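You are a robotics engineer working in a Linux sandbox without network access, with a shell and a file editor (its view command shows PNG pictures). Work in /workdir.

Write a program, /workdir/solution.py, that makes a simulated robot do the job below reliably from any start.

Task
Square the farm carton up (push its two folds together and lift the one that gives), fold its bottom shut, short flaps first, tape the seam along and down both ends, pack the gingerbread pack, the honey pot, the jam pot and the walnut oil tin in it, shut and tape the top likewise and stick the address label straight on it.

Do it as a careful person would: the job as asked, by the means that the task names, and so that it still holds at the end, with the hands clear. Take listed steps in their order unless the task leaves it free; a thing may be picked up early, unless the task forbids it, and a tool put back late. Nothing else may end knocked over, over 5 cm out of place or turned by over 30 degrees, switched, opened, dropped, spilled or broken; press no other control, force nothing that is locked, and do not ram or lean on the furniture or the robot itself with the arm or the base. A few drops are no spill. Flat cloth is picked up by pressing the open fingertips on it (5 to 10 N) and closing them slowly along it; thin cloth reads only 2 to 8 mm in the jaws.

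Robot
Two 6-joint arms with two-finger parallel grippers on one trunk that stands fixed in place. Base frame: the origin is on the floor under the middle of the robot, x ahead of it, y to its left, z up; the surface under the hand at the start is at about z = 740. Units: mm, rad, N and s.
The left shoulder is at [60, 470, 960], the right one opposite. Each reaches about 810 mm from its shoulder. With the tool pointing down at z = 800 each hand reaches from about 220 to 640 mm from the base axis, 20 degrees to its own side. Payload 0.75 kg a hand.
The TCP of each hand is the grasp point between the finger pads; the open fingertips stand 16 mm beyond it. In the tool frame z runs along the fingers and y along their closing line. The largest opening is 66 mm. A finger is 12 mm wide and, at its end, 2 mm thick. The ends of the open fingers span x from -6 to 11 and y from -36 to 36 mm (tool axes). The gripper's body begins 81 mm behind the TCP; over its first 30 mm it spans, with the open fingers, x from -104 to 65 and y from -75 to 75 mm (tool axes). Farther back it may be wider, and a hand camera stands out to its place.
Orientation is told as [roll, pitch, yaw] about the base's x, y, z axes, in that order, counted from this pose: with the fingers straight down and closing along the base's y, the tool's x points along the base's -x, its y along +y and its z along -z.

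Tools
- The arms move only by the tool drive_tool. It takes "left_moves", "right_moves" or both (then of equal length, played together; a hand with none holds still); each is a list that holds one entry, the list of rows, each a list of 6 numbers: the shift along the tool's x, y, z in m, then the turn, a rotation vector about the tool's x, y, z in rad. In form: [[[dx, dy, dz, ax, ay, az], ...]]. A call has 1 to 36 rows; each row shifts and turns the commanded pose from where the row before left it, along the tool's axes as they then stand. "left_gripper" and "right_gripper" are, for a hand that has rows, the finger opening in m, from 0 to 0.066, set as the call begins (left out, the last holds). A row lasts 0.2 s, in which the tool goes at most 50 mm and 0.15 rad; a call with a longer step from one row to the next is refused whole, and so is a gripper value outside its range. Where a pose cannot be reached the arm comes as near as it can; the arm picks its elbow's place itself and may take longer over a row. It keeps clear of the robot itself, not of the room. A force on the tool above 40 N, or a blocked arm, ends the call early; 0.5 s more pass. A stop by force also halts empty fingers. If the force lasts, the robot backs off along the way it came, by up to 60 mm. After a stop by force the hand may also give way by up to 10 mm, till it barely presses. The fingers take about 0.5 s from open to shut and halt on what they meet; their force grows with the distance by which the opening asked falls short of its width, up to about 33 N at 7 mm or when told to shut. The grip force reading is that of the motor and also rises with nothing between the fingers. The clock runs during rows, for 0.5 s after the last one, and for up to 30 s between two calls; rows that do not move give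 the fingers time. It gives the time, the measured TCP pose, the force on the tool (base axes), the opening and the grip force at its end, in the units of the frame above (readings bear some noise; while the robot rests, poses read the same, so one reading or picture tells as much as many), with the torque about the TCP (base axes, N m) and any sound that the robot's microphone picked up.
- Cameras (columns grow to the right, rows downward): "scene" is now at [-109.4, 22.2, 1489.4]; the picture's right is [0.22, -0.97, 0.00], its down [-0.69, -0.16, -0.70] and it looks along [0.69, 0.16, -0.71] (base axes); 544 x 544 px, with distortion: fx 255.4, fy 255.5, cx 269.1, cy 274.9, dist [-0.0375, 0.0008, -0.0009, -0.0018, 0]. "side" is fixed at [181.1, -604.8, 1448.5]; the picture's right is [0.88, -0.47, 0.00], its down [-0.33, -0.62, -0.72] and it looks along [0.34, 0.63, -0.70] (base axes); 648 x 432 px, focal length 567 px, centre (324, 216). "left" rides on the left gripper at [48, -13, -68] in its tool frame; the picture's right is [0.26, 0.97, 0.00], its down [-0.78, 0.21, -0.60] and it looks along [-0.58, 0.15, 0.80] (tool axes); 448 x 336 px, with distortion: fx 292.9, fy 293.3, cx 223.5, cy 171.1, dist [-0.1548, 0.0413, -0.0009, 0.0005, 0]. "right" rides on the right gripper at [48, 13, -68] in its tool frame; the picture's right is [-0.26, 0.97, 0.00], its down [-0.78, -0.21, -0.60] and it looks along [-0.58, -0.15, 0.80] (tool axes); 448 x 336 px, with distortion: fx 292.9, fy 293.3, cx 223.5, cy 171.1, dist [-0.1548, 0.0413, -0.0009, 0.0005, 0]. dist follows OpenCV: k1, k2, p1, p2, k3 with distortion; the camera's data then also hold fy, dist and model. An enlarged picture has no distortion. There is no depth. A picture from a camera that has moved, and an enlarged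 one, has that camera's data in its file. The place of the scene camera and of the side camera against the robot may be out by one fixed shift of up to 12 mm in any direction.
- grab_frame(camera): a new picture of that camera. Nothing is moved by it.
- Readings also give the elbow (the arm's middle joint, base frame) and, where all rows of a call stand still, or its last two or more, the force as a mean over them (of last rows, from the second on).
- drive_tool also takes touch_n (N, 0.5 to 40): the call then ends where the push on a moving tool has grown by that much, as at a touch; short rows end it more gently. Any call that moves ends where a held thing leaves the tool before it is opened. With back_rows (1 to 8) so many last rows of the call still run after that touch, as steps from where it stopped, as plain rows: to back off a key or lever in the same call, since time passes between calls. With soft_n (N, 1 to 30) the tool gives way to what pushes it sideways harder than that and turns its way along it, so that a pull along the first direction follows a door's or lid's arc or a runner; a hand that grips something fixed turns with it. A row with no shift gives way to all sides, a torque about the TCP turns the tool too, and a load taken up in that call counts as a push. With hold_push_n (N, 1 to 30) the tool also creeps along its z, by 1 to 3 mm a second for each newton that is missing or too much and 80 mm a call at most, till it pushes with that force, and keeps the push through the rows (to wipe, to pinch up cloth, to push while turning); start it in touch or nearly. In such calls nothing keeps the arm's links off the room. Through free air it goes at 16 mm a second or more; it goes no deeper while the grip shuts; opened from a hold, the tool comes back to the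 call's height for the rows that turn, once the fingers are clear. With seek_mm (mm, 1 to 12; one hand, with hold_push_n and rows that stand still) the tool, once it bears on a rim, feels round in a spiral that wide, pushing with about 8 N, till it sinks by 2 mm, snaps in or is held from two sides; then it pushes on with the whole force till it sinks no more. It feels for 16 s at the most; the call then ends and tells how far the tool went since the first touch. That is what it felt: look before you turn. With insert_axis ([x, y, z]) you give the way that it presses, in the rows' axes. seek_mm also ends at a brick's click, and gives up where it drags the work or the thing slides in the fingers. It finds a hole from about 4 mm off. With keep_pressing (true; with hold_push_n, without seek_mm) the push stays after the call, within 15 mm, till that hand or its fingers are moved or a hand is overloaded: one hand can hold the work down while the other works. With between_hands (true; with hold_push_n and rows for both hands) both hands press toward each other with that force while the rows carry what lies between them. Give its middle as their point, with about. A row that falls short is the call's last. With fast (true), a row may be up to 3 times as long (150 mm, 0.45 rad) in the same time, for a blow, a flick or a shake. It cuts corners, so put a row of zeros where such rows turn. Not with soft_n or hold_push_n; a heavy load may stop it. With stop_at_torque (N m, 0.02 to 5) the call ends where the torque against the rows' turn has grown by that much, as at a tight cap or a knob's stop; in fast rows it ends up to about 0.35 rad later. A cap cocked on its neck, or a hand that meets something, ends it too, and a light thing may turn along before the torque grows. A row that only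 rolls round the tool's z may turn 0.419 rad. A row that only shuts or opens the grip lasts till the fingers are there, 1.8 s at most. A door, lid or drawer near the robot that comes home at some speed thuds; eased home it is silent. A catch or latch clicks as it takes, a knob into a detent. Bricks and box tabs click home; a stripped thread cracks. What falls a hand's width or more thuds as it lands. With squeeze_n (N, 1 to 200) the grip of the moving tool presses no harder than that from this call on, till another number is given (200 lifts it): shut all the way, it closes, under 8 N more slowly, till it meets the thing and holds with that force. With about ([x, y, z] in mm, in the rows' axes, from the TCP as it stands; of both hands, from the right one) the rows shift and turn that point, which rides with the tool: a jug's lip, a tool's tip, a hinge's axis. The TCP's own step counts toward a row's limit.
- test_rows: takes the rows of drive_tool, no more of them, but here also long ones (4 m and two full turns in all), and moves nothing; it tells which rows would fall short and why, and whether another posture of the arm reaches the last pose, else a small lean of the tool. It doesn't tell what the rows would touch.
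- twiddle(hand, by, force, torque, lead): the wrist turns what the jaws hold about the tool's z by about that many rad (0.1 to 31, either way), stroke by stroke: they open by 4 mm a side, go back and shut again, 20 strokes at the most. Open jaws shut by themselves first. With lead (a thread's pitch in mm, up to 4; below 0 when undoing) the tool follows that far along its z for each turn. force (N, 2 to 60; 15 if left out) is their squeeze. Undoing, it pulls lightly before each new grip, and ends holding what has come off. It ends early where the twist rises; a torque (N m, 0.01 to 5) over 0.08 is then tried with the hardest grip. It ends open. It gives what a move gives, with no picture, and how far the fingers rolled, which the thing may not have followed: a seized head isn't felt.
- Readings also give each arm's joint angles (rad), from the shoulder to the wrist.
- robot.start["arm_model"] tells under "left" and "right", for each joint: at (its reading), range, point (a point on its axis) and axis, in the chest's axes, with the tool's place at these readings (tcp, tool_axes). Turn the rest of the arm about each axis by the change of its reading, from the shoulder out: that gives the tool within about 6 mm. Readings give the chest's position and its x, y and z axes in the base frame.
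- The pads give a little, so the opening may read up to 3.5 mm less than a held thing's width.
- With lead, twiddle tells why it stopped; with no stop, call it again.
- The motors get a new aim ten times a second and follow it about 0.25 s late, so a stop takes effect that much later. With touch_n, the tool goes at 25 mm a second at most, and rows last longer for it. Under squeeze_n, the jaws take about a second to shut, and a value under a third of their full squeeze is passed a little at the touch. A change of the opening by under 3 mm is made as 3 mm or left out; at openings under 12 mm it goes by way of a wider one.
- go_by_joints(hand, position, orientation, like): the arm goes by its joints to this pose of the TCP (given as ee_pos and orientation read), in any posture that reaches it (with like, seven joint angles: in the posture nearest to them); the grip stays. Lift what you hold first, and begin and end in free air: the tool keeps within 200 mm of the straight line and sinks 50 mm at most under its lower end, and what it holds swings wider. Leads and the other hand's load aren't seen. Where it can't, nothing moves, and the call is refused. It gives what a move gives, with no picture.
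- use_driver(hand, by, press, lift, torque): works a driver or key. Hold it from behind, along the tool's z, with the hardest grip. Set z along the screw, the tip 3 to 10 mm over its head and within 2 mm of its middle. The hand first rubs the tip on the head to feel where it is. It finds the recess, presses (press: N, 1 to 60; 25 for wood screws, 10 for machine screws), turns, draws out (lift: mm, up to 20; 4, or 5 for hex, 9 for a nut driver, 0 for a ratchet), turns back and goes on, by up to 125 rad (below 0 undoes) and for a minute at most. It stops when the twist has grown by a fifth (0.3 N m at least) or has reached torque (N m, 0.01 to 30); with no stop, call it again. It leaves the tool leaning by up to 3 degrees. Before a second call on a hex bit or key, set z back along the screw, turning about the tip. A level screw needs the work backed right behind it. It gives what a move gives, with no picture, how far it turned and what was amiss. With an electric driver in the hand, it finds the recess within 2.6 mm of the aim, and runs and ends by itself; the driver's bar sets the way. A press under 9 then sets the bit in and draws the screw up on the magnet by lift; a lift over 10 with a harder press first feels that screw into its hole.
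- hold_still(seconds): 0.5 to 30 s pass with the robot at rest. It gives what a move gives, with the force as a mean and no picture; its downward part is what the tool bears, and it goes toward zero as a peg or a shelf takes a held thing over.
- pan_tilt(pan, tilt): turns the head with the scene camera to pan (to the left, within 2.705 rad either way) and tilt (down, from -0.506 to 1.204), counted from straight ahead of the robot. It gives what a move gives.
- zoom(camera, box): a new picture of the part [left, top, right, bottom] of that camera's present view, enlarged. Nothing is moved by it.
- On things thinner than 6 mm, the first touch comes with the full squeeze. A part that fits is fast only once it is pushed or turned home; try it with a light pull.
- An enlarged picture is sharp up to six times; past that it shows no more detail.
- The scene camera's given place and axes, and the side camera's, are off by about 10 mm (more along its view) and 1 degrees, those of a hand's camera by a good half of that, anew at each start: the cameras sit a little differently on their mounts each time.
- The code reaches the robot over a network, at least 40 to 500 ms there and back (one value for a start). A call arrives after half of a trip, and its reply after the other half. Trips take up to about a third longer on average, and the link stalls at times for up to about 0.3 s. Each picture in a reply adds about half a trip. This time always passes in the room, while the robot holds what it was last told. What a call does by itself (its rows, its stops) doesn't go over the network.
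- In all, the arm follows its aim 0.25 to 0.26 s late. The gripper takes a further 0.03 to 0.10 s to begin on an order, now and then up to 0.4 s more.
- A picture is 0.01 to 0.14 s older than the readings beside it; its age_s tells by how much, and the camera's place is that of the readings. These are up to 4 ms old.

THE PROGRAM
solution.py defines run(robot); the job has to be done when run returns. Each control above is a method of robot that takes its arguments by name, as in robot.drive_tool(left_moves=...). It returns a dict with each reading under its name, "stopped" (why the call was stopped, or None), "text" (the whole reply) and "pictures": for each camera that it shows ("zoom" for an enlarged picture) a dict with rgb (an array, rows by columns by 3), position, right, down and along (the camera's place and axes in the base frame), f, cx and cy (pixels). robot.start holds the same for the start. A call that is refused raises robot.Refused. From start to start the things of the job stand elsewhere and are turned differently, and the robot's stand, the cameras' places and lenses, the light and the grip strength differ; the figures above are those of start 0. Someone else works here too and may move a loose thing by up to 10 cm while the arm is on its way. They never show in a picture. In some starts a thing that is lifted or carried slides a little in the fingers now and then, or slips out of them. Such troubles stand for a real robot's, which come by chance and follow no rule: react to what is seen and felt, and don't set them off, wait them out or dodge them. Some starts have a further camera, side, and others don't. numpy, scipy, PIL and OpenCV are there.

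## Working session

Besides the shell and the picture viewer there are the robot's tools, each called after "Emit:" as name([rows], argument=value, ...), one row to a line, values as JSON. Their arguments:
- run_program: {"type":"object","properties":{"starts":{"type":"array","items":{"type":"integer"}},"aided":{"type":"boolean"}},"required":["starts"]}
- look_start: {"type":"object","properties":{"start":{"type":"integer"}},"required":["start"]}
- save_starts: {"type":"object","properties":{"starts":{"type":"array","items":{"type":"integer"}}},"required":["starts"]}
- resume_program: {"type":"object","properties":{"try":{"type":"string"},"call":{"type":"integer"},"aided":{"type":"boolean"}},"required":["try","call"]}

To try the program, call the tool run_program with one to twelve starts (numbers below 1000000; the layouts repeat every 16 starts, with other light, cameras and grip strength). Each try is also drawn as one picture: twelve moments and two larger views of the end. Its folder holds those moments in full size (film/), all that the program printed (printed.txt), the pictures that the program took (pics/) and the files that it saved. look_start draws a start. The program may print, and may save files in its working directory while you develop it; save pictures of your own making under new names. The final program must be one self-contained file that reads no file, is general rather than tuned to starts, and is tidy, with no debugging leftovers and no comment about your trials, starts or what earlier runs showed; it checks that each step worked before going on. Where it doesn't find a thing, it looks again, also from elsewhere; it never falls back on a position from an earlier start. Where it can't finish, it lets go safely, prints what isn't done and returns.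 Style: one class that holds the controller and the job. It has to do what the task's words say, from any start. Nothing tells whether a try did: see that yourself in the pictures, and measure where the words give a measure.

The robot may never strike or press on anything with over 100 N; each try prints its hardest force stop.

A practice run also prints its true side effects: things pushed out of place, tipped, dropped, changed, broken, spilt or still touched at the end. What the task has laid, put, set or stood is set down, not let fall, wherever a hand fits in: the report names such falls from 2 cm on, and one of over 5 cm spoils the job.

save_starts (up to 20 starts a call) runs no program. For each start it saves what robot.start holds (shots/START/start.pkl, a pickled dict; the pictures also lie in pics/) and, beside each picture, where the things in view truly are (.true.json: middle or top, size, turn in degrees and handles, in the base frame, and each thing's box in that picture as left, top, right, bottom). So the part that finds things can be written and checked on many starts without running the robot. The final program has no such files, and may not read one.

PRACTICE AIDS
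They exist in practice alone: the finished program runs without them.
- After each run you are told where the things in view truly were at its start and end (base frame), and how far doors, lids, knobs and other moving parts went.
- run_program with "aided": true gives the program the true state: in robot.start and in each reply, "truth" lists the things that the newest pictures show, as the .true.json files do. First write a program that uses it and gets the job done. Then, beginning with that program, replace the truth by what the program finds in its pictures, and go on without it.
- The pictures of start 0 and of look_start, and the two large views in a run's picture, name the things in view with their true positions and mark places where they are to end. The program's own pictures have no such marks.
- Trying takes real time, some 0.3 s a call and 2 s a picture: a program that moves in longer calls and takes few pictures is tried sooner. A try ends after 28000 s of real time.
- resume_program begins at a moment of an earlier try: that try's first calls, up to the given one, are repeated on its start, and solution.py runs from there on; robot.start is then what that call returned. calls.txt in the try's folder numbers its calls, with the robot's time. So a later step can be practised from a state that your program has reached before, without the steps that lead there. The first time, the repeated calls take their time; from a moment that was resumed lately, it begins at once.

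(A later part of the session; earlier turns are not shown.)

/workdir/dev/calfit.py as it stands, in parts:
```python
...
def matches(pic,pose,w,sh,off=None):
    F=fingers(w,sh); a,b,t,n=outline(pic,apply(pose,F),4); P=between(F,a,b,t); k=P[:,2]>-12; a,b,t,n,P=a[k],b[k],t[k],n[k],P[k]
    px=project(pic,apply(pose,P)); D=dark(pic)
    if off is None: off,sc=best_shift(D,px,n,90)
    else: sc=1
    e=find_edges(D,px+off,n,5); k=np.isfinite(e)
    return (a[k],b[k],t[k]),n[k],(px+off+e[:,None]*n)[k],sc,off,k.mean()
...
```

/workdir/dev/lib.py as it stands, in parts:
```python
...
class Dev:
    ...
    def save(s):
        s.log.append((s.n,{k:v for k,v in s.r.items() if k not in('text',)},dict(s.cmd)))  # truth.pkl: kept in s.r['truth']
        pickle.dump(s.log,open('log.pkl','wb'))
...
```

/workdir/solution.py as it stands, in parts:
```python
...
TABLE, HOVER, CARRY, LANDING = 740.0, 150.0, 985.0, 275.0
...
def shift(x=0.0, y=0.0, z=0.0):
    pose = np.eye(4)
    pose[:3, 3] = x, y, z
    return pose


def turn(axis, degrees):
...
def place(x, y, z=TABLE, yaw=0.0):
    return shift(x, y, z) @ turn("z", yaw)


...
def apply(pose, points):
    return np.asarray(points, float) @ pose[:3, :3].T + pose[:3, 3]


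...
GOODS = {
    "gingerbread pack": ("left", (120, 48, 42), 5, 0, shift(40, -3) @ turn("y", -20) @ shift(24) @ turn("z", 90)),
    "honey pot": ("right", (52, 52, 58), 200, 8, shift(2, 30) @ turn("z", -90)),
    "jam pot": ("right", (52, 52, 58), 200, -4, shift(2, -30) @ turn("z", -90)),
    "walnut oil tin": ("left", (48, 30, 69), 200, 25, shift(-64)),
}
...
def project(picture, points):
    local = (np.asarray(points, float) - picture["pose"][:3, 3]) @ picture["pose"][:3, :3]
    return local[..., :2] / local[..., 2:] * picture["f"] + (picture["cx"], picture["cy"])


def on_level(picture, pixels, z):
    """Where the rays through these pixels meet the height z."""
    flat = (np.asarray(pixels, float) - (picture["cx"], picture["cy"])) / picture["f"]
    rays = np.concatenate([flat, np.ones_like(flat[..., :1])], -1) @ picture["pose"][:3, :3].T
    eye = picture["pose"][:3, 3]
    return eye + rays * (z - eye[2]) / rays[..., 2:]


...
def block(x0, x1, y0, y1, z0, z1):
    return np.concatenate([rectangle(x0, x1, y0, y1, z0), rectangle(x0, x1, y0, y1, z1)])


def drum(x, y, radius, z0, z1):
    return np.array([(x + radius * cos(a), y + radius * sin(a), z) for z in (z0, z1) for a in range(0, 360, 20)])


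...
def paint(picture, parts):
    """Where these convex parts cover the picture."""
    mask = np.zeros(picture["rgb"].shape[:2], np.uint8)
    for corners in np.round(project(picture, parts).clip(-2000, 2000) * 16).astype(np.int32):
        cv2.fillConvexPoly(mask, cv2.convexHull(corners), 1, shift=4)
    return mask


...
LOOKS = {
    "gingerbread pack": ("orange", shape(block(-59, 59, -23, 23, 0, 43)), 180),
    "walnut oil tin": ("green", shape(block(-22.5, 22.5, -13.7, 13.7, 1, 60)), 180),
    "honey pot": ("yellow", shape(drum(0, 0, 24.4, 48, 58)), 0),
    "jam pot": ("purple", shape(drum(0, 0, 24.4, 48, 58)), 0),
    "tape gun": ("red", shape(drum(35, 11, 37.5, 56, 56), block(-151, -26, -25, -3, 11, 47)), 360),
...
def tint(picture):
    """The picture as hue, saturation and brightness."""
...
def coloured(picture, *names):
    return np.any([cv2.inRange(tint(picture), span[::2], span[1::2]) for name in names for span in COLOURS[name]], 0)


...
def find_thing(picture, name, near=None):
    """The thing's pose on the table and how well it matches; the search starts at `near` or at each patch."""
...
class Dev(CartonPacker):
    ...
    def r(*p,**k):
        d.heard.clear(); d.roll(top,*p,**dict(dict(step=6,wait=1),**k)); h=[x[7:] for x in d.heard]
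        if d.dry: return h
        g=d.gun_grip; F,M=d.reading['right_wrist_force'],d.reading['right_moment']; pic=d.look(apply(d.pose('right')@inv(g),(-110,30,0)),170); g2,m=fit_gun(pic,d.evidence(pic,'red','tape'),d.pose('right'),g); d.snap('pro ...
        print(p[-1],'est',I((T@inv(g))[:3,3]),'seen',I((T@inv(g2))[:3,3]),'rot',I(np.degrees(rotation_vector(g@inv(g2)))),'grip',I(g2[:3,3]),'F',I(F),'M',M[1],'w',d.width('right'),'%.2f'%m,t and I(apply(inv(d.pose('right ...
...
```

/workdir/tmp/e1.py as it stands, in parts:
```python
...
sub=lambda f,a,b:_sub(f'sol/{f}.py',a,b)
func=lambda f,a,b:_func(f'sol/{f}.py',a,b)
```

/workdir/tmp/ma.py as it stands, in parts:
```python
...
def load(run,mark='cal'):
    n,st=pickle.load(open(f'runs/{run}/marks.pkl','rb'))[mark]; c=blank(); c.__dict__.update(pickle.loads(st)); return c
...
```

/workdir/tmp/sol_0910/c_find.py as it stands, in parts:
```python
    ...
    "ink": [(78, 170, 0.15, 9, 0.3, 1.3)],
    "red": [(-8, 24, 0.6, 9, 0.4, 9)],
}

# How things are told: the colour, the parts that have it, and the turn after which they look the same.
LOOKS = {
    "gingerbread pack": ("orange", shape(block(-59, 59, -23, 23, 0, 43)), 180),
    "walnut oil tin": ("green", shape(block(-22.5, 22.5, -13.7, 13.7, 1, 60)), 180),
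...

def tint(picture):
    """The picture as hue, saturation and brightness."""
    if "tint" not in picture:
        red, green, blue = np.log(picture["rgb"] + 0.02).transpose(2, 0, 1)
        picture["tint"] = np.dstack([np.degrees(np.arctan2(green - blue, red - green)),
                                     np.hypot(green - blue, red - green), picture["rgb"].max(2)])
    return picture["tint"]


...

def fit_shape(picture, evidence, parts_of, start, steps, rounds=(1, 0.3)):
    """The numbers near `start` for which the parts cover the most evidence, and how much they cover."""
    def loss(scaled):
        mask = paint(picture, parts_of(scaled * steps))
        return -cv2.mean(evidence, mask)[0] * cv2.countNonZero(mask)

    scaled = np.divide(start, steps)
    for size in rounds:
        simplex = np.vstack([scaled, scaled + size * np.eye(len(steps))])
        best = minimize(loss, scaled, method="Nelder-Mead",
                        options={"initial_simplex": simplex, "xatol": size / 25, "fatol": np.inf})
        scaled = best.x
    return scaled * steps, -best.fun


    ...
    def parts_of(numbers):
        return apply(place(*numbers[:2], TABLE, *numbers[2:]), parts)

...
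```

```bash
cd /workdir; cat sol/s_pack.py; cat sol/y_job.py; sed -n 1,40p sol/n_calibrate.py
```

```text
    # ---------------------------------------------------------------- turning over and packing

    def tip_over(self):
        """Takes the carton between the fingertips of both hands and lays it on its far end.

        It hangs a little short of the quarter turn, so that the flaps land first and it is laid down over them.
        """
        def tips(middle, side, roll, gap=0.0):
            return middle @ turn("y", roll - 20) @ shift(y=side * (WIDE + 4 + gap)) @ turn("x", -side * 52) @ TIP

        first, last = self.carton.pose @ shift(-28, 0, 135), TURN_SPOT @ shift(0, 0, 144)
        for hand, side in SIDE.items():
            self.swing(hand, shift(z=130) @ tips(first, side, 15, 70), (0.7, 0.3, 2.1, 1.45, 0.6, -0.5))
        self.both(lambda s: tips(first, s, 0, 25), grip={"left": 0, "right": 0}, step=22)
        self.both(lambda s: tips(first, s, 0), step=6)
        way = [(shift(-back, 0, lift) @ blend(first, last, min(1, roll / 60)), roll) for back, lift, roll in
               ((0, 0, 0), (0, 0, 0), (0, 30, 3), (10, 65, 20), (25, 78, 40), (45, 75, 60), (55, 55, 75),
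                (45, 32, 75), (22, 17, 75), (0, 0, 75))]
        self.both(lambda s: [tips(middle, s, roll) for middle, roll in way], step=14, wait=1,
                  between_hands=True, hold_push_n=10)
        self.both(lambda s: tips(last, s, 75, 35), step=8)
        self.both(lambda s: shift(z=110) @ tips(last, s, 30, 80))

    def turn_upright(self):
        """Takes the carton, lying on its end, by the long top flaps and stands it on its taped bottom."""
        middle = self.carton.pose @ shift(-113, 0, 114)
        self.stand_up(middle, middle, WIDE + 2, (169, 116), BOX_SPOT, WALL + FLAP)

    def splay_long_flaps(self):
        """Bends both long flaps outward till they lie level. They spring back half way and leave room for a hand."""
        def inner_tip(side, angle, radius, gap=0.0):
            y, z = WIDE + radius * sin(angle) - gap * cos(angle), WALL + 3 + radius * cos(angle) + gap * sin(angle)
            return self.carton.pose @ shift(0, side * (y + 34), z) @ TIP

        for hand, side in SIDE.items():
            self.swing(hand, inner_tip(side, 0, 125, 14), USUAL_POSTURE)
        self.both(lambda s: inner_tip(s, 0, 58, 14), grip={"left": 66, "right": 66}, step=18)
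        self.both(lambda s: [inner_tip(s, angle, 58) for angle in range(0, 101, 10)], step=9, wait=1)
        self.both(lambda s: [inner_tip(s, *at) for at in ((70, 60), (45, 62, 8), (20, 130))], step=16)

    def way_in(self, name, box):
        """The hand's poses beside the carton, over it, and where it sets the thing down inside."""
        hand, _, _, pitch, spot = GOODS[name]
        grasp = box @ shift(z=FLOOR) @ spot @ self.holds(name, [pitch])[0]
        side, (x, y, z) = SIDE[hand], grasp[:3, 3]
        return [shift(x, y + side * out, CARRY) @ turn("x", -side * 14) @ shift(-x, -y, -z) @ grasp
                for out in (230, 15)] + [grasp]

    def packing_holds(self, name, pose, box, room=5):
        """The holds by which a thing can be brought from `pose` into the carton, the best first."""
        if has_toppled(pose):
            return []
        way = self.way_in(name, box)
        holds = [(self.grasp_room(name, pose @ hold, box), hold) for hold in self.holds(name, [GOODS[name][3]])]
        holds.sort(key=lambda pair: 10 * np.linalg.norm(rotation_vector(inv(pose @ pair[1]) @ way[0]))
                   - min(20, pair[0]))
        return [hold for free, hold in holds
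                if free > room and self.can_follow(GOODS[name][0], [pose @ hold, at_height(pose @ hold, CARRY)] + way)]

    def pack(self, name):
        """Brings a thing in over the long flap on its side, sets it down and leaves the same way."""
        def choose(pose):
            holds = self.packing_holds(name, pose, box) or self.packing_holds(name, pose, box, -5)
            if not holds:
                raise Stopped(f"the {name} is awkward to reach")
            return holds[0]

        hand = GOODS[name][0]
        for _ in range(4):
            box = self.things["open carton"] = self.carton.pose
            beside, above, grasp = self.way_in(name, box)
            try:
                self.pick(name, choose)
                self.move(**{hand: [at_height(self.aim[hand], CARRY), beside, above]})
                self.move(**{hand: shift(z=105) @ grasp}, step=16)
                self.set_down(hand, grasp)
                del self.things[name]
                clear = grasp @ shift(z=-26)
                self.move(**{hand: [clear, shift(z=70) @ clear, above, beside]}, step=20)
            except Stopped:
                if gap(at_height(self.pose(hand), TABLE)[:3, 3], {"carton": box}) < 0 and self.has_lost(hand):
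                    self.mishaps.append(f"the {name} slipped from the fingers into the carton")
                    del self.things[name]
                self.back_off()
            self.park(*SIDE)
            self.see_carton(flaps=SPLAYED)
            if name not in self.things:
                return
            if not self.packing_holds(name, self.find(name), box):
                self.move_aside(name, apply(box, lattice(-130, 130, -160, 160, 30, 30)))
        raise Failed(f"the {name} can't be packed")

    # ---------------------------------------------------------------- the top

    def shut_top(self):
        """Folds the short flaps in, traps both with the right hand's open fingers, and shuts the long ones."""
        if max(self.carton.flaps[:2]) > -35:
            self.change_carton(self.splay_long_flaps, flaps=(-50, -50, *self.carton.flaps[2:]))
        top = self.upper_face()
        rim = top @ turn("z", 90) @ shift(z=-4)

        def left(y, z):
            return self.short_flap_tip(rim, 1, 25, 0, y, z, 40) @ turn("z", 180)

        def right(y, z, opening=44):
            """The far fingertip is at (y, z)."""
            return rim @ shift(-40, opening / 2 + 2 - y, z) @ turn("y", -max(0, z) / 6) @ turn("z", 180) @ TIP

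        def long_flap(side, *path):
            return [self.flap_pose(top, side, -55 - 20 * side, *at, pitch=12 - 8 * side) for at in path]

        self.swing("left", left(150, 125))
        self.swing("right", right(134, 125))
        self.move(left(140, 68), right(134, 68), grip={"left": 0, "right": 44}, step=12)
        self.move([left(*at) for at in ((114, 68), (90, 66), (70, 52), (62, 30), (62, 2), (66, -15))],
                  [right(*at) for at in ((114, 68), (90, 64), (70, 52), (58, 30), (54, 0), (50, -27))], step=9)
        self.move(right=right(30, -29), step=8)
        self.move(right=right(35, -29, 66), grip={"right": 66}, wait=2)
        self.move(left=[left(75, 10), left(140, 110)], step=15)
        self.move(left=long_flap(1, (-45, 150, 10)))
        self.move(left=long_flap(1, (-70, 90, 0), (-72, 62, 0)), step=14)
        self.move(left=long_flap(1, *((angle, 58, 4) for angle in (-50, -30, -10, 10, 30, 45))), step=9)
        self.move(right=right(2, -24, 0), grip={"right": 0}, wait=1)
        self.move(right=shift(y=-15, z=130) @ self.aim["right"], step=16)
        self.swing("right", long_flap(-1, (-45, 150, 10))[0])
        self.see_carton(self.carton._replace(flaps=(0, -50, 60, 60)), flaps=(42, -50, 85, 85))
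        if self.carton.flaps[0] < 28 or not self.stands_at(at_height(top, TABLE)):
            raise Stopped("the carton has been dragged along")
        self.move(left=long_flap(1, (55, 56, 4), (70, 54, 2), (90, 52, 0), (90, 52, -14)), step=9)
        self.move(right=long_flap(-1, (-70, 90, 0), (-72, 62, 0)), step=14)
        self.move(right=long_flap(-1, *((angle, 58, 6) for angle in (-50, -30, -10, 10, 30)),
                                  (55, 55, 4), (70, 50, 2), (90, 44, -7)), step=9)
        self.hold_seam(top)

    # ---------------------------------------------------------------- the job

    def look_round(self):
        self.aim_head()
        self.calibrate()
        self.survey()

    def turn_over(self):
        self.tidy_gun()
        self.change_carton(self.tip_over, posture="on its end", pose=TURN_SPOT, flaps=OPEN)
        self.change_carton(self.turn_upright, posture="upright", pose=BOX_SPOT, flaps=OPEN)

    def pack_all(self):
        self.change_carton(self.splay_long_flaps, flaps=SPLAYED)
        for name in GOODS:
            self.pack(name)
        del self.things["open carton"]

    def stick_label(self):
        askew = self.take_label()
        for action in (lambda: self.lay_label(askew), lambda: self.press_label(self.see_label())):
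            try:
                action()
            except Stopped:
                self.back_off()
        if abs(yaw_of(inv(self.carton.pose) @ self.see_label())) > 8:
            raise Failed("the label lies askew")

    def do_job(self):
        steps = [("finding the things", self.look_round),
                 ("squaring the carton up", self.square_up),
                 ("folding the bottom", self.fold_bottom),
                 ("taping the bottom", lambda: self.seal(self.shut_long_flaps)),
                 ("turning the carton over", self.turn_over),
                 ("packing", self.pack_all),
                 ("shutting and taping the top", lambda: self.seal(self.shut_top)),
                 ("sticking the label on", self.stick_label),
                 ("putting the tape gun in its place", self.tidy_gun)]
        for done, (_, step) in enumerate(steps):
            try:
                step()
            except (Failed, ValueError, cv2.error) as failure:
                with suppress(Failed):
                    self.back_off()
                print(f"Stopped, because {failure}. Not done: {', '.join(name for name, _ in steps[done:])}.")
                return
        print("; ".join(["The carton is packed, taped and labelled", *self.mishaps]) + ".")

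    # ---------------------------------------------------------------- seeing

    def look(self, centre, radius):
        """An enlarged picture of the scene camera round a point, its colours relative to the table's grey."""
        view = true_view(self.errors, self.scene)
        size = view["rgb"].shape[1::-1]
        half = min(int(radius * view["f"] / apply(inv(view["pose"]), centre)[2]), min(size) // 2)
        u, v = np.clip(project(view, centre), half, np.subtract(size, half)).astype(int).tolist()
        picture = self.call("zoom", camera="scene", box=[u - half, v - half, u + half, v + half])["pictures"]["zoom"]
        colours = cv2.GaussianBlur(picture["rgb"].astype(np.float32), (0, 0), 0.7) / self.grey
        return true_view(self.errors, dict(picture, rgb=colours))

    def look_from_hand(self, hand, y):
        """The same from a hand's camera, held high over the table at `y`."""
        self.swing(hand, place(320, y, 1110) @ turn("y", 14) @ DOWN, USUAL_POSTURE)
        self.grip(**{hand: 66})
        height, width = self.call("grab_frame", camera=hand)["pictures"][hand]["rgb"].shape[:2]
        picture = self.call("zoom", camera=hand, box=[0, 0, width, height])["pictures"]["zoom"]
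        correction = self.pose(hand) @ inv(arm_frames(hand, self.measured_joints(hand))[1])
        picture = dict(picture, pose=correction @ true_view(np.zeros_like(self.errors), picture)["pose"],
                       rgb=cv2.GaussianBlur(picture["rgb"].astype(np.float32), (0, 0), 0.7))
        self.park(hand)
        return dict(picture, rgb=picture["rgb"] / table_grey(picture))

    def aim_head(self):
        """Turns the head to the table, where it stays."""
        self.call("pan_tilt", pan=-0.05, tilt=0.9)
        self.park(*SIDE)
        self.scene = self.call("grab_frame", camera="scene")["pictures"]["scene"]
        self.grey = table_grey(self.look((420, 0, TABLE), 500))

    def match_fingers(self, hand, joints, width, picture, reach):
        """Points on the outline of the fingers (tool frame), the way out and where they are seen; or None."""
        picture, tool, faces = true_view(self.errors, picture), true_tool(self.errors, hand, joints), finger_ends(width)
        *where, normals = outline(picture, apply(tool, faces), 3)
        points = between(faces, *where)
        points, normals = points[points[:, 2] > -12], normals[points[:, 2] > -12]
        pixels, image = project(picture, apply(tool, points)), darkness(picture)
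        fingers, play = (points[:, 1] > 0, points[:, 1] < 0), np.ones((1 + reach // 6,) * 2)
```

```bash
cd /workdir; cp -r sol tmp/sol_1030; dev/final; cat > tmp/l1.py <<'E'
import pickle,sys,numpy as np,cv2
sys.path.insert(0,'/workdir')
from solution import *
from PIL import Image
rows=[]
for n in (406,436,518,571):
    name,pose,old,truth,close,over=pickle.load(open(f'runs/161_start108/lie_{n}.pkl','rb'))
    print(n,name,np.round(pose[:3,3]),np.round(pose[:3,2],2),np.round(old[:3,3]),truth)
    tiles=[]
    for p in (close,over):
        p['rgb']=p['rgb'].astype(np.float32); p.pop('tint',None)
        print(p['rgb'].shape,p['f'])
        print('  upright',[ (np.round(r[0][:3,3]) if r[0] is not None else None,round(r[1],2)) for r in (find_thing(p,name),find_thing(p,name,old))])
    p=close
    img=np.uint8(np.clip(p['rgb']*130,0,255))
    bare=coloured(p,'grey')
    tiles=[img,np.uint8(np.dstack([bare*200,coloured(p,'white')*255,coloured(p,LOOKS[name][0])*255]))]
    rows.append(np.vstack([cv2.resize(t,(360,360)) for t in tiles]))
Image.fromarray(np.hstack(rows)).save('tmp/m.png')
E
python3 tmp/l1.py; ls runs/158_start111/pics | sed -n 1,60p | tr '\n' ' '
```

```text
1994 solution.py
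406 honey pot [ 439. -427.  765.] [0. 1. 0.] [ 440. -403.  740.] {'name': 'honey pot', 'centre': [441.0, -399.0, 765.0], 'size': [52.0, 52.0, 58.0], 'yaw': 1.0, 'tilt': 90, 'foot_top_z': [735.0, 796.0]}
(544, 544, 3) 1901.7
  upright [(array([ 419., -385.,  740.]), np.float64(0.61)), (array([ 419., -385.,  740.]), np.float64(0.61))]
(544, 544, 3) 325.3
  upright [(array([ 417., -374.,  740.]), np.float64(0.29)), (array([ 416., -374.,  740.]), np.float64(0.29))]
436 honey pot [ 388. -349.  765.] [-0.87  0.5   0.  ] [ 364. -341.  740.] {'name': 'honey pot', 'centre': [365.0, -335.0, 765.0], 'size': [52.0, 52.0, 58.0], 'yaw': 63.0, 'tilt': 90, 'foot_top_z': [735.0, 796.0]}
(544, 544, 3) 1805.8
  upright [(array([ 340., -320.,  740.]), np.float64(0.57)), (array([ 340., -320.,  740.]), np.float64(0.57))]
(544, 544, 3) 325.3
  upright [(array([ 337., -317.,  740.]), np.float64(0.4)), (array([ 340., -320.,  740.]), np.float64(0.42))]
518 jam pot [ 585. -398.  765.] [-0.64  0.77  0.  ] [ 562. -381.  740.] {'name': 'jam pot', 'centre': [568.0, -377.0, 765.0], 'size': [52.0, 52.0, 58.0], 'yaw': 41.0, 'tilt': 90, 'foot_top_z': [729.0, 802.0]}
(544, 544, 3) 2084.4
  upright [(array([ 527., -347.,  740.]), np.float64(0.89)), (array([ 527., -347.,  740.]), np.float64(0.89))]
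(544, 544, 3) 325.3
  upright [(array([ 529., -350.,  740.]), np.float64(0.81)), (array([ 530., -350.,  740.]), np.float64(0.81))]
571 jam pot [ 442. -329.  765.] [ 0.87 -0.5   0.  ] [ 464. -342.  740.] {'name': 'jam pot', 'centre': [469.0, -344.0, 765.0], 'size': [52.0, 52.0, 58.0], 'yaw': -120.0, 'tilt': 90, 'foot_top_z': [735.0, 796.0]}
(544, 544, 3) 1972.3
  upright [(array([ 465., -342.,  740.]), np.float64(0.53)), (array([ 465., -342.,  740.]), np.float64(0.53))]
(544, 544, 3) 325.3
  upright [(None, 0.0), (array([ 462., -342.,  740.]), np.float64(0.21))]
000_left.json 000_left.png 000_right.json 000_right.png 000_scene.json 000_scene.png 000_side.json 000_side.png 005_scene.json 005_scene.png 006_zoom.json 006_zoom.png 009_zoom.json 009_zoom.png 012_zoom.json 012_zoom.png 014_zoom.json 014_zoom.png 017_zoom.json 017_zoom.png 019_zoom.json 019_zoom.png 022_zoom.json 022_zoom.png 024_zoom.json 024_zoom.png 026_zoom.json 026_zoom.png 029_zoom.json 029_zoom.png 031_zoom.json 031_zoom.png 035_zoom.json 035_zoom.png 038_zoom.json 038_zoom.png 040_zoom.json 040_zoom.png 043_zoom.json 043_zoom.png 045_zoom.json 045_zoom.png 048_zoom.json 048_zoom.png 050_zoom.json 050_zoom.png 052_zoom.json 052_zoom.png 055_zoom.json 055_zoom.png 057_zoom.json 057_zoom.png 063_zoom.json 063_zoom.png 064_zoom.json 064_zoom.png 065_zoom.json 065_zoom.png 066_zoom.json 066_zoom.png 
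```

View /workdir/tmp/m.png

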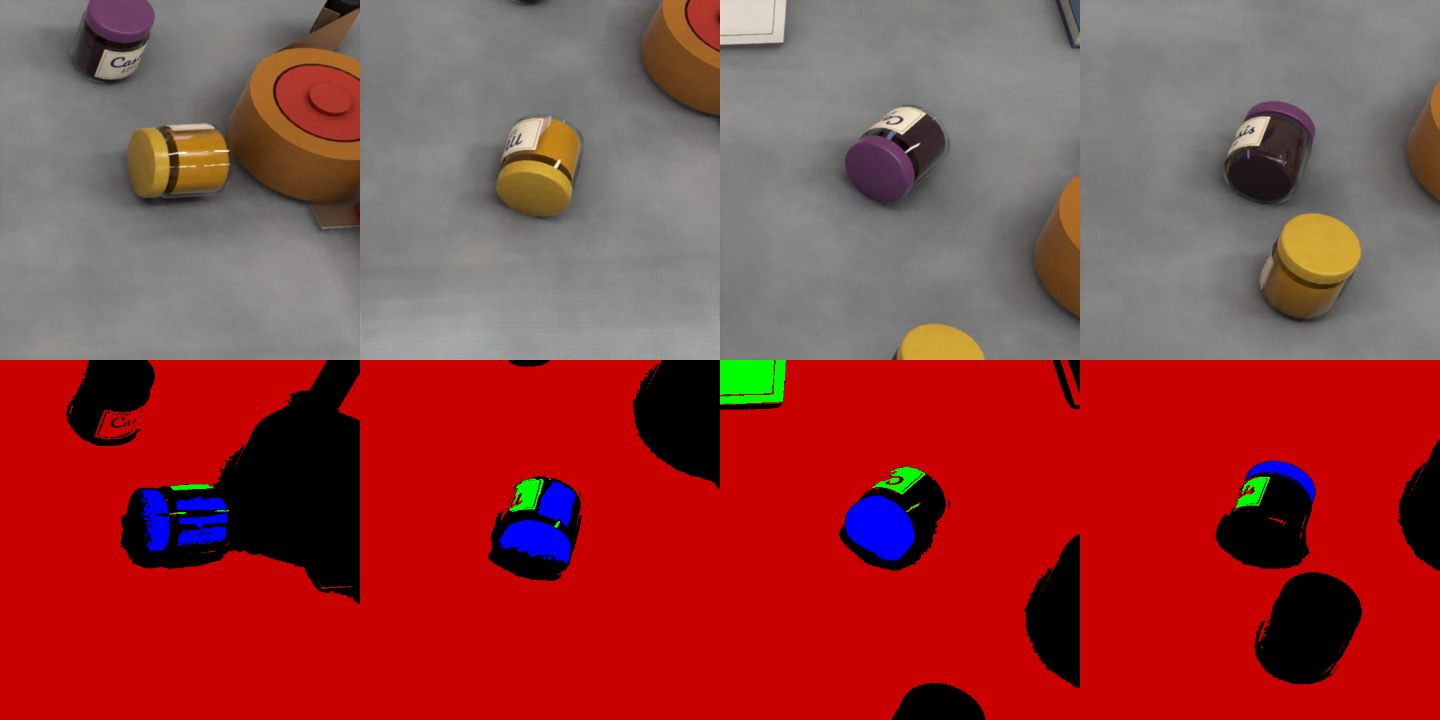

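```bash
cd /workdir; grep -n "def topple" -A32 dev/harness.py; cat tmp/exp.py; cat > tmp/l2.py <<'E'
import pickle,sys,numpy as np,cv2
sys.path.insert(0,'/workdir')
from solution import *
from PIL import Image
for n,pts in ((406,dict(lidface=(145,160),lidface2=(140,180),rim=(163,140),rim2=(160,185),body=(200,143),body2=(200,180),band=(174,165),shadow=(180,203))),(436,dict(face=(175,190),face2=(175,208),rim=(175,168),body=(205,140),body2=(210,160),shadow=(170,220))),(518,dict(body=(210,140),shadow=(200,195),face=(160,170))),(571,dict(bottom=(180,175),body=(205,140),shadow=(160,200),lid=(200,108),honeylid=(240,240),honeybody=(220,295)))):
    name,pose,old,truth,p,over=pickle.load(open(f'runs/161_start108/lie_{n}.pkl','rb'))
    p['rgb']=p['rgb'].astype(np.float32); p.pop('tint',None)
    t=tint(p)
    print(n,{k:np.round(t[int(v*544/360),int(u*544/360)].astype(float),2).tolist() for k,(u,v) in pts.items()})
E
python3 tmp/l2.py
```

```text
190:def topple(d,name,yaw,flat=True):
191-    """Lays a standing thing on its side where it is; gives the pose, or None."""
192-    hand,size=GOODS[name][:2]; up=d.things[name]; h=(size[1] if flat else size[0])/2-1
193-    pose=place(*up[:2,3],TABLE+h,yaw)@turn('y',90)@turn('z',90*flat)@shift(z=-size[2]/2)
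194-    for hold in d.righting_holds(name,pose):
195-        for t in range(0,360,30 if size[0]==size[1] else 180):
196-            a,b=up@turn('z',t)@hold,pose@hold
197-            if d.grasp_room(name,a,d.carton and d.carton.pose)>6 and d.grasp_room(name,b,d.carton and d.carton.pose)>6 and d.can_follow(hand,[shift(z=HOVER)@a,shift(z=HOVER)@b]):
198-                d.pick(name,lambda p:inv(p)@place(*p[:2,3],TABLE,yaw_of(up))@turn('z',t)@hold)
199-                d.move(**{hand:shift(z=HOVER)@b}); d.set_down(hand,shift(z=2)@b); d.move(**{hand:[b@shift(z=-26),shift(z=HOVER)@b]},step=22); d.park(hand)
200-                return pose
@safely
def run(robot):
    d=Dev(robot,'158_start108','over').sync(); d.verbose=0
    if d.dry: return
    d.things['open carton']=d.carton.pose
    keep=apply(d.carton.pose, lattice(-130, 130, -160, 160, 30, 30))
    for name,yaw,flat in [('honey pot',y,True) for y in (0,90,150,240,300)]+[('walnut oil tin',y,f) for y,f in ((20,True),(110,True),(250,True),(300,False),(60,False))]+[('jam pot',y,True) for y in (45,130,260,330)]:
      try:
        d.find(name); old=d.things[name]
        pose=topple(d,name,yaw,flat)
        if pose is None: print(name[:3],yaw,'no way'); continue
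        p=d.look(old[:3,3],130); t=d.seen[name]; c=d.centre(name); o=d.look((430,-50,TABLE),720)
        pose=shift(*(c-apply(pose,(0,0,GOODS[name][1][2]/2)))[:2])@pose
        pickle.dump((name,pose,old,t,*[dict(q,rgb=q['rgb'].astype(np.float16)) for q in (p,o)]),open(f'lie_{d.n}.pkl','wb'))
        d.things[name]=pose; d.find=lambda n,*a:d.things[n]; d.lies_still=lambda n:True
        try: d.move_aside(name,keep)
        finally: del d.find,d.lies_still
        d.find(name); u=d.seen[name]; print(name[:3],yaw,I(c),t['tilt'],'->',d.n,I(u['centre']),u['tilt'])
      except Failed as e: print(name[:3],yaw,'failed',e); d.back_off()
406 {'lidface': [73.32, 0.89, 0.97], 'lidface2': [72.0, 0.8, 0.87], 'rim': [77.71, 1.05, 1.49], 'rim2': [76.53, 1.05, 1.2], 'body': [77.04, 1.72, 1.4], 'body2': [75.06, 1.52, 1.16], 'band': [61.7, 0.82, 0.45], 'shadow': [51.78, 0.04, 0.38]}
436 {'face': [73.76, 0.94, 0.98], 'face2': [73.65, 0.9, 0.81], 'rim': [78.21, 1.1, 1.58], 'body': [75.09, 1.49, 1.42], 'body2': [73.04, 1.25, 1.33], 'shadow': [22.46, 0.02, 0.72]}
518 {'body': [-7.41, 0.29, 0.44], 'shadow': [-109.47, 0.02, 0.65], 'face': [-43.92, 0.7, 0.59]}
571 {'bottom': [-33.01, 0.32, 0.23], 'body': [-5.34, 0.29, 0.47], 'shadow': [-70.85, 0.02, 0.65], 'lid': [-39.07, 0.72, 0.84], 'honeylid': [77.51, 1.08, 1.6], 'honeybody': [70.75, 1.15, 0.87]}
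```

```bash
cd /workdir; cat > tmp/l3.py <<'E'
import pickle,sys,numpy as np,cv2,json,glob
sys.path.insert(0,'/workdir')
from PIL import Image
tiles=[]
for run in ('158_start108','158_start111','158_start105','158_start104'):
    fs=sorted(glob.glob(f'runs/{run}/pics/*_zoom.png'))
    fs=[f for f in fs if 57<int(f.split('/')[-1][:3])<72]
    tiles.append(np.hstack([cv2.resize(np.array(Image.open(f).convert('RGB'))[122:422,122:422],(300,300)) for f in fs[1:5]]))
Image.fromarray(np.vstack([np.hstack([tiles[0][:,300:600],tiles[1][:,300:600],tiles[2][:,300:600],tiles[3][:,300:600]]),tiles[1]])).save('tmp/m.png')
E
python3 tmp/l3.py; sed -n 1,60p dev/harness.py
```

```text
# ===== dev harness =====
import pickle, sys, traceback
np.set_printoptions(precision=2,suppress=True,linewidth=200)
def I(v): return '('+','.join(str(int(round(x))) for x in np.ravel(v))+')'
def P(p): return I([*p[:2,3],yaw_of(p)])
class Dev(CartonPacker):
    use_truth=True; verbose=1
    def __init__(s,robot,src=None,mark=None):
        s.dry=robot.__class__.__name__=='Fake'
        if src:
            s.put_back={}; s.gun_home=None; s.mishaps=[]
            s.marks=pickle.load(open(f'/workdir/runs/{src}/marks.pkl','rb')); n,state=s.marks[mark]
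            s.marks={k:v for k,v in s.marks.items() if v[0]<=n}; dry=s.dry
            s.__dict__.update(pickle.loads(state)); s.robot=robot; s.dry=dry; s.gun_home=s.things['tape gun'] if s.gun_home is None else s.gun_home; s.carton=s.carton and Carton(*s.carton); pickle.dump(s.marks,open('marks.pkl','wb'))
        else:
            s.n=0; s.seen={}; s.truth={}; s.marks={}; s.off=np.zeros(2)
            super().__init__(robot); s.note(robot.start)
        s.snaps=0; s.w={'left':66,'right':66}
        if s.dry and not src: s.backdrop=0; s.things=pickle.load(open('/workdir/dev/lay.pkl','rb'))[robot.number%16]; s.things['flat carton']=place(400,-100); s.gun_home=s.things['tape gun']
    def note(s,r):
        t=r.get('truth')
        if t:
            t=t['things'] if isinstance(t,dict) and 'things' in t else t
            if isinstance(t,dict): t=[x for v in t.values() for x in (v['things'] if isinstance(v,dict) else v)]
            s.seen={x['name']:x for x in t}; s.truth.update(s.seen)
    def call(s,control,**k):
        n=len(s.heard); r=super().call(control,**k); s.n+=1; s.note(r)
        who='/'.join(f.name for f in traceback.extract_stack()[:-1] if f.name not in('move','both','grip','roll','swing','call','<lambda>','<module>') and 'solution' in f.filename)[-40:]
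        if r.get('stopped'): print(f'  #{s.n} {who} STOPPED',r['stopped'][8:90])
        for key in r:
            if control=='drive_tool' and not key.startswith(('left','right','stops so','chest','head','time','stopped','text','pictures','truth','dry','heard')): print(f'  #{s.n}',key[:40],str(r[key])[:110])
        if len(s.heard)>n: s.sounds=getattr(s,'sounds',[])+[(f'{s.n}:'+','.join(h[7:] for h in s.heard[n:]).replace('rip','r').replace(', ',''))]
        return r
    def move(s,left=None,right=None,**k):
        show=k.pop('show',False); ok=super().move(left,right,**k)
        for h,x in (('left',left),('right',right)):
            if x is not None and (show or s.verbose>1): s.show(h)
            if x is not None and not s.dry:
                who=[f.name for f in traceback.extract_stack()[:-1] if f.name not in('move','both','grip','roll','flip_wrist','set_down')][-1]
                with open('forces.pkl','ab') as f: pickle.dump((s.n,who,h,s.measured_joints(h),s.joints[h],s.heading[h],s.load[h],s.reading[h+'_wrist_force'],s.reading[h+'_moment'],s.pose(h),s.aim[h]),f)
        return ok
    def show(s,h):
        p,a=s.pose(h),s.aim[h]
        print(f"#{s.n} {h[0]} p{I(p[:3,3])} e{I(p[:3,3]-a[:3,3])} r{I(np.degrees(rotation_vector(p@inv(a))))} F{I(s.reading[h+'_wrist_force'])} w{s.width(h)}")
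    def mark(s,name):
        st={k:v for k,v in s.__dict__.items() if k not in('robot','marks') and not callable(v)}; st['reading']={k:v for k,v in s.reading.items() if k!='pictures'}
        st['carton']=st.get('carton') and tuple(st['carton']); st['sounds']=[]; s.marks[name]=(s.n,pickle.dumps(st)); pickle.dump(s.marks,open('marks.pkl','wb'))
        print(f"== {name} {s.n}",*(x for x in getattr(s,'sounds',()) if x.split(':')[1].strip('r')),end='\n' if name in ('label','taped') else ' '); s.sounds=[]
    # dry-run stand-ins
    def measured_joints(s,h): return s.joints[h] if s.dry and h in s.joints else super().measured_joints(h)
    def width(s,h): return s.w[h] if s.dry else super().width(h)
    def pick(s,name,choose):
        def chosen(pose):
            h=choose(pose); s.w[GOODS[name][0]]=GOODS[name][1][int(abs(h[1,1])>0.7)]; return h
        return super().pick(name,chosen)
    def pry_open(s,front,height):
        if s.dry:
            with suppress(AttributeError): super().pry_open(front,height)
```

View /workdir/tmp/m.png

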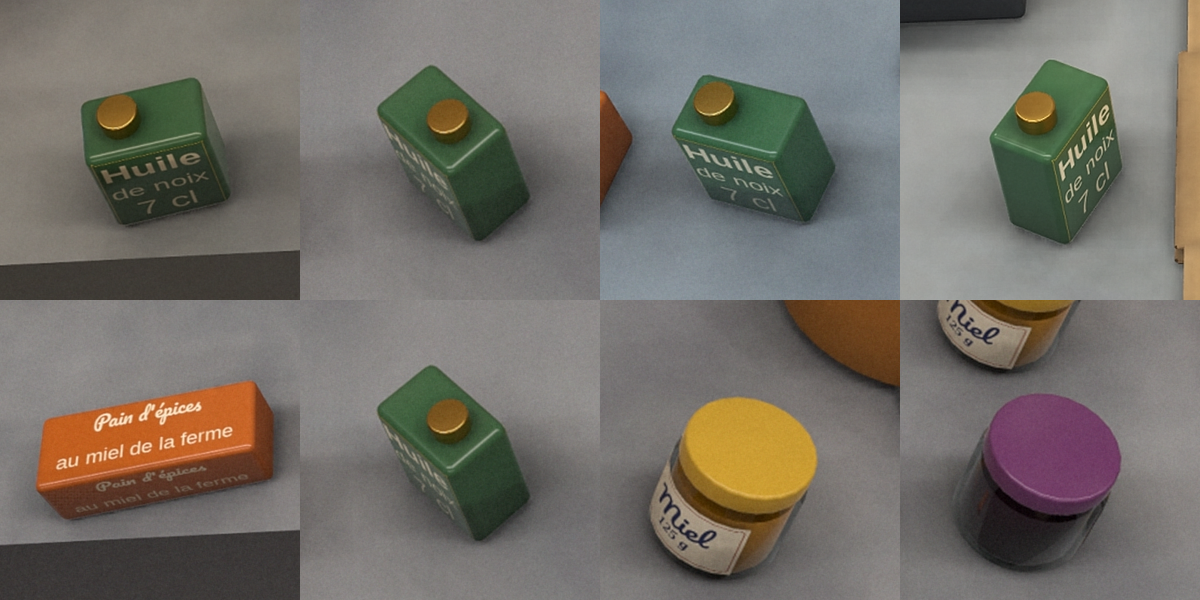

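```bash
cd /workdir; cat tmp/e1.py; cat > tmp/e4.py <<'E'
exec(open('tmp/e1.py').read())
func('c_find','fit_shape','''def climb(score, start, steps, rounds):
    """The numbers near `start` with the highest score, and that score."""
    scaled = np.divide(start, steps)
    for size in rounds:
        simplex = np.vstack([scaled, scaled + size * np.eye(len(steps))])
        best = minimize(lambda numbers: -score(numbers * steps), scaled, method="Nelder-Mead",
                        options={"initial_simplex": simplex, "xatol": size / 25, "fatol": np.inf})
        scaled = best.x
    return scaled * steps, -best.fun


def total(evidence, mask):
    return cv2.mean(evidence, mask)[0] * cv2.countNonZero(mask)


def fit_shape(picture, evidence, parts_of, start, steps, rounds=(1, 0.3)):
    """The numbers near `start` for which the parts cover the most evidence, and how much they cover."""
    return climb(lambda numbers: total(evidence, paint(picture, parts_of(numbers))), start, steps, rounds)
''')
sub('c_find','''    "red": [(-8, 24, 0.6, 9, 0.4, 9)],
''','''    "red": [(-8, 24, 0.6, 9, 0.4, 9)],
    "gold": [(55, 92, 0.45, 1.25, 0.55, 9)],
    "honey": [(55, 92, 1.0, 9, 0.55, 9), (50, 92, 0.25, 9, 0.2, 0.9)],
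    "jam": [(-30, 60, 0.12, 0.5, 0, 0.7), (-180, 180, 0, 0.5, 0, 0.3)],
    "brown": [(30, 92, 0.25, 9, 0, 0.6)],
''')
sub('c_find','''

def tint(picture):''','''
# What may topple when it falls: its parts from the bottom up with their colours, and for each side that it can lie
# on, its turn about its own axis and the height of that axis.
LAYERS = {
    "honey pot": (((("honey", "white"), drum(0, 0, 24, 1, 43)), (("brown",), drum(0, 0, 21, 43, 48)),
                   (("gold",), drum(0, 0, 24.4, 48, 58))), ((0, 25),)),
    "jam pot": (((("jam", "white"), drum(0, 0, 23, 1, 48)), (("purple",), drum(0, 0, 24.4, 48, 58))), ((0, 25),)),
    "walnut oil tin": (((("green", "white"), block(-22.5, 22.5, -13.7, 13.7, 1, 60)),
                        (("gold", "brown"), drum(10, 0, 7, 60, 69))), ((90, 14), (270, 14), (0, 23), (180, 23))),
}


def tint(picture):''')
open('sol/c_find.py','a').write('''

def find_fallen(picture, name, near):
    """The pose of a thing that may stand or lie on its side, and how well it matches."""
    (layers, sides), half = LAYERS[name], GOODS[name][1][2] / 2
    evidence = [cv2.GaussianBlur(np.where(coloured(picture, *colours), 1, -1).astype(np.float32), (0, 0), 1.5)
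                for colours, _ in layers]

    def masks(pose):
        parts, covered = [apply(pose, part) for _, part in layers], np.zeros(evidence[0].shape, np.uint8)
        for i in np.argsort([np.linalg.norm(part.mean(0) - picture["pose"][:3, 3]) for part in parts]):
            mask = paint(picture, [parts[i]]) > covered
            covered |= mask
            yield evidence[i], mask.view(np.uint8)

    def fit(posture, start, rounds):
        def pose_of(numbers):
            return place(*numbers[:2], TABLE, numbers[2]) @ posture

        numbers, score = climb(lambda at: sum(total(*seen) for seen in masks(pose_of(at))), start, (12, 12, 20), rounds)
        return score, posture, numbers, pose_of(numbers)

    postures = [shift()] + [shift(z=z) @ turn("y", 90) @ turn("z", roll) @ shift(z=-half) for roll, z in sides]
    tries = [fit(posture, (*near[:2], yaw), (1,)) for posture in postures for yaw in range(0, 360, 45)]
    score, _, _, pose = fit(*max(tries, key=lambda tried: tried[0])[1:3], (0.5, 0.15))
    return pose, 0.5 + 0.5 * score / max(1, sum(mask.sum() for _, mask in masks(pose)))
''')
E
python3 tmp/e4.py; dev/final; cat > tmp/l1.py <<'E'
import pickle,sys,numpy as np,cv2,time,glob
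sys.path.insert(0,'/workdir')
from solution import *
from PIL import Image
rows=[]
for f in sorted(sum((glob.glob(f'runs/{r}_*/lie_*.pkl') for r in sys.argv[1:]),[])):
    name,pose,old,truth,p,*over=pickle.load(open(f,'rb'))
    p['rgb']=p['rgb'].astype(np.float32); p.pop('tint',None)
    up,m=find_thing(p,name,old)
    mid=on_level(p,project(p,apply(up,LOOKS[name][1][0].mean(0))),TABLE+28)
    t=time.time(); q,fit=find_fallen(p,name,mid)
    c=apply(q,(0,0,GOODS[name][1][2]/2))
    print(f[5:],name[:3],'up',round(m,2),'fit',round(fit,2),np.round(c-truth['centre']),np.round(q[:3,2],2),None if pose is None else np.round(pose[:3,2],2),truth['tilt'],truth['yaw'],round(time.time()-t,1))
    img=np.ascontiguousarray(np.uint8(np.clip(p['rgb']*130,0,255)))
    for _,part in LAYERS[name][0]:
        cv2.drawContours(img,cv2.findContours(paint(p,[apply(q,part)]),0,1)[0],-1,(0,255,255),1)
    u,v=np.clip(project(p,c).astype(int),100,444)
    rows.append(img[v-100:v+100,u-100:u+100])
while len(rows)%6: rows.append(0*rows[0])
Image.fromarray(np.vstack([np.hstack(rows[i:i+6]) for i in range(0,len(rows),6)])).save('tmp/m.png')
E
python3 tmp/l1.py 161
```

```text
exec(open('tmp/ed.py').read())
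_sub,_func=sub,func
sub=lambda f,a,b:_sub(f'sol/{f}.py',a,b)
func=lambda f,a,b:_func(f'sol/{f}.py',a,b)
1994 solution.pyTraceback (most recent call last):
  File "/workdir/tmp/e4.py", line 2, in <module>
    func('c_find','fit_shape','''def climb(score, start, steps, rounds):
    ~~~~^^^^^^^^^^^^^^^^^^^^^^^^^^^^^^^^^^^^^^^^^^^^^^^^^^^^^^^^^^^^^^^^
        """The numbers near `start` with the highest score, and that score."""
        ^^^^^^^^^^^^^^^^^^^^^^^^^^^^^^^^^^^^^^^^^^^^^^^^^^^^^^^^^^^^^^^^^^^^^^
    ...<15 lines>...
        return climb(lambda numbers: total(evidence, paint(picture, parts_of(numbers))), start, steps, rounds)
        ^^^^^^^^^^^^^^^^^^^^^^^^^^^^^^^^^^^^^^^^^^^^^^^^^^^^^^^^^^^^^^^^^^^^^^^^^^^^^^^^^^^^^^^^^^^^^^^^^^^^^^
    ''')
    ^^^^
  File "<string>", line 4, in <lambda>
  File "<string>", line 5, in func
AssertionError: ('/workdir/sol/c_find.py', 'fit_shape')
Traceback (most recent call last):
  File "/workdir/tmp/l1.py", line 11, in <module>
    t=time.time(); q,fit=find_fallen(p,name,mid)
                         ^^^^^^^^^^^
NameError: name 'find_fallen' is not defined
```

```bash
cd /workdir; cat tmp/ed.py; python3 - <<'E'
s=open('tmp/e4.py').read()
s=s.replace("func('c_find','fit_shape','''def climb","""src=open('sol/c_find.py').read(); a=src.index('def fit_shape'); b=src.index('\\n\\ndef agreement')
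sub('c_find',src[a:b],'''def climb""")
open('tmp/e4.py','w').write(s)
E
python3 tmp/e4.py; dev/final; python3 tmp/l1.py 161
```

```text
import re
def sub(f,a,b,c=1):
    f='/workdir/'+f; s=open(f).read(); assert s.count(a)>=1,(f,a); open(f,'w').write(s.replace(a,b) if c==0 else s.replace(a,b,c))
def func(f,name,new):
    f='/workdir/'+f; s=open(f).read(); m=re.search(rf'^    def {name}\(.*?(?=^    def |^    # ---|\Z)',s,re.S|re.M); assert m,(f,name)
    tail='\n' if m.end()<len(s) and new else ''
    open(f,'w').write(s[:m.start()]+(new.strip('\n')+'\n' if new else '')+tail+s[m.end():])
2039 solution.py
161_start108/lie_406.pkl hon up 0.61 fit 0.81 [ 1. -1.  0.] [-0.04  1.    0.  ] [0. 1. 0.] 90 1.0 0.6
161_start108/lie_436.pkl hon up 0.57 fit 0.82 [0. 1. 0.] [-0.9   0.44  0.  ] [-0.87  0.5   0.  ] 90 63.0 0.6
161_start108/lie_518.pkl jam up 0.89 fit 0.83 [2. 1. 0.] [-0.71  0.7   0.  ] [-0.64  0.77  0.  ] 90 41.0 0.5
161_start108/lie_571.pkl jam up 0.53 fit 0.84 [-1.  1.  0.] [ 0.86 -0.52  0.  ] [ 0.87 -0.5   0.  ] 90 -120.0 0.4
```

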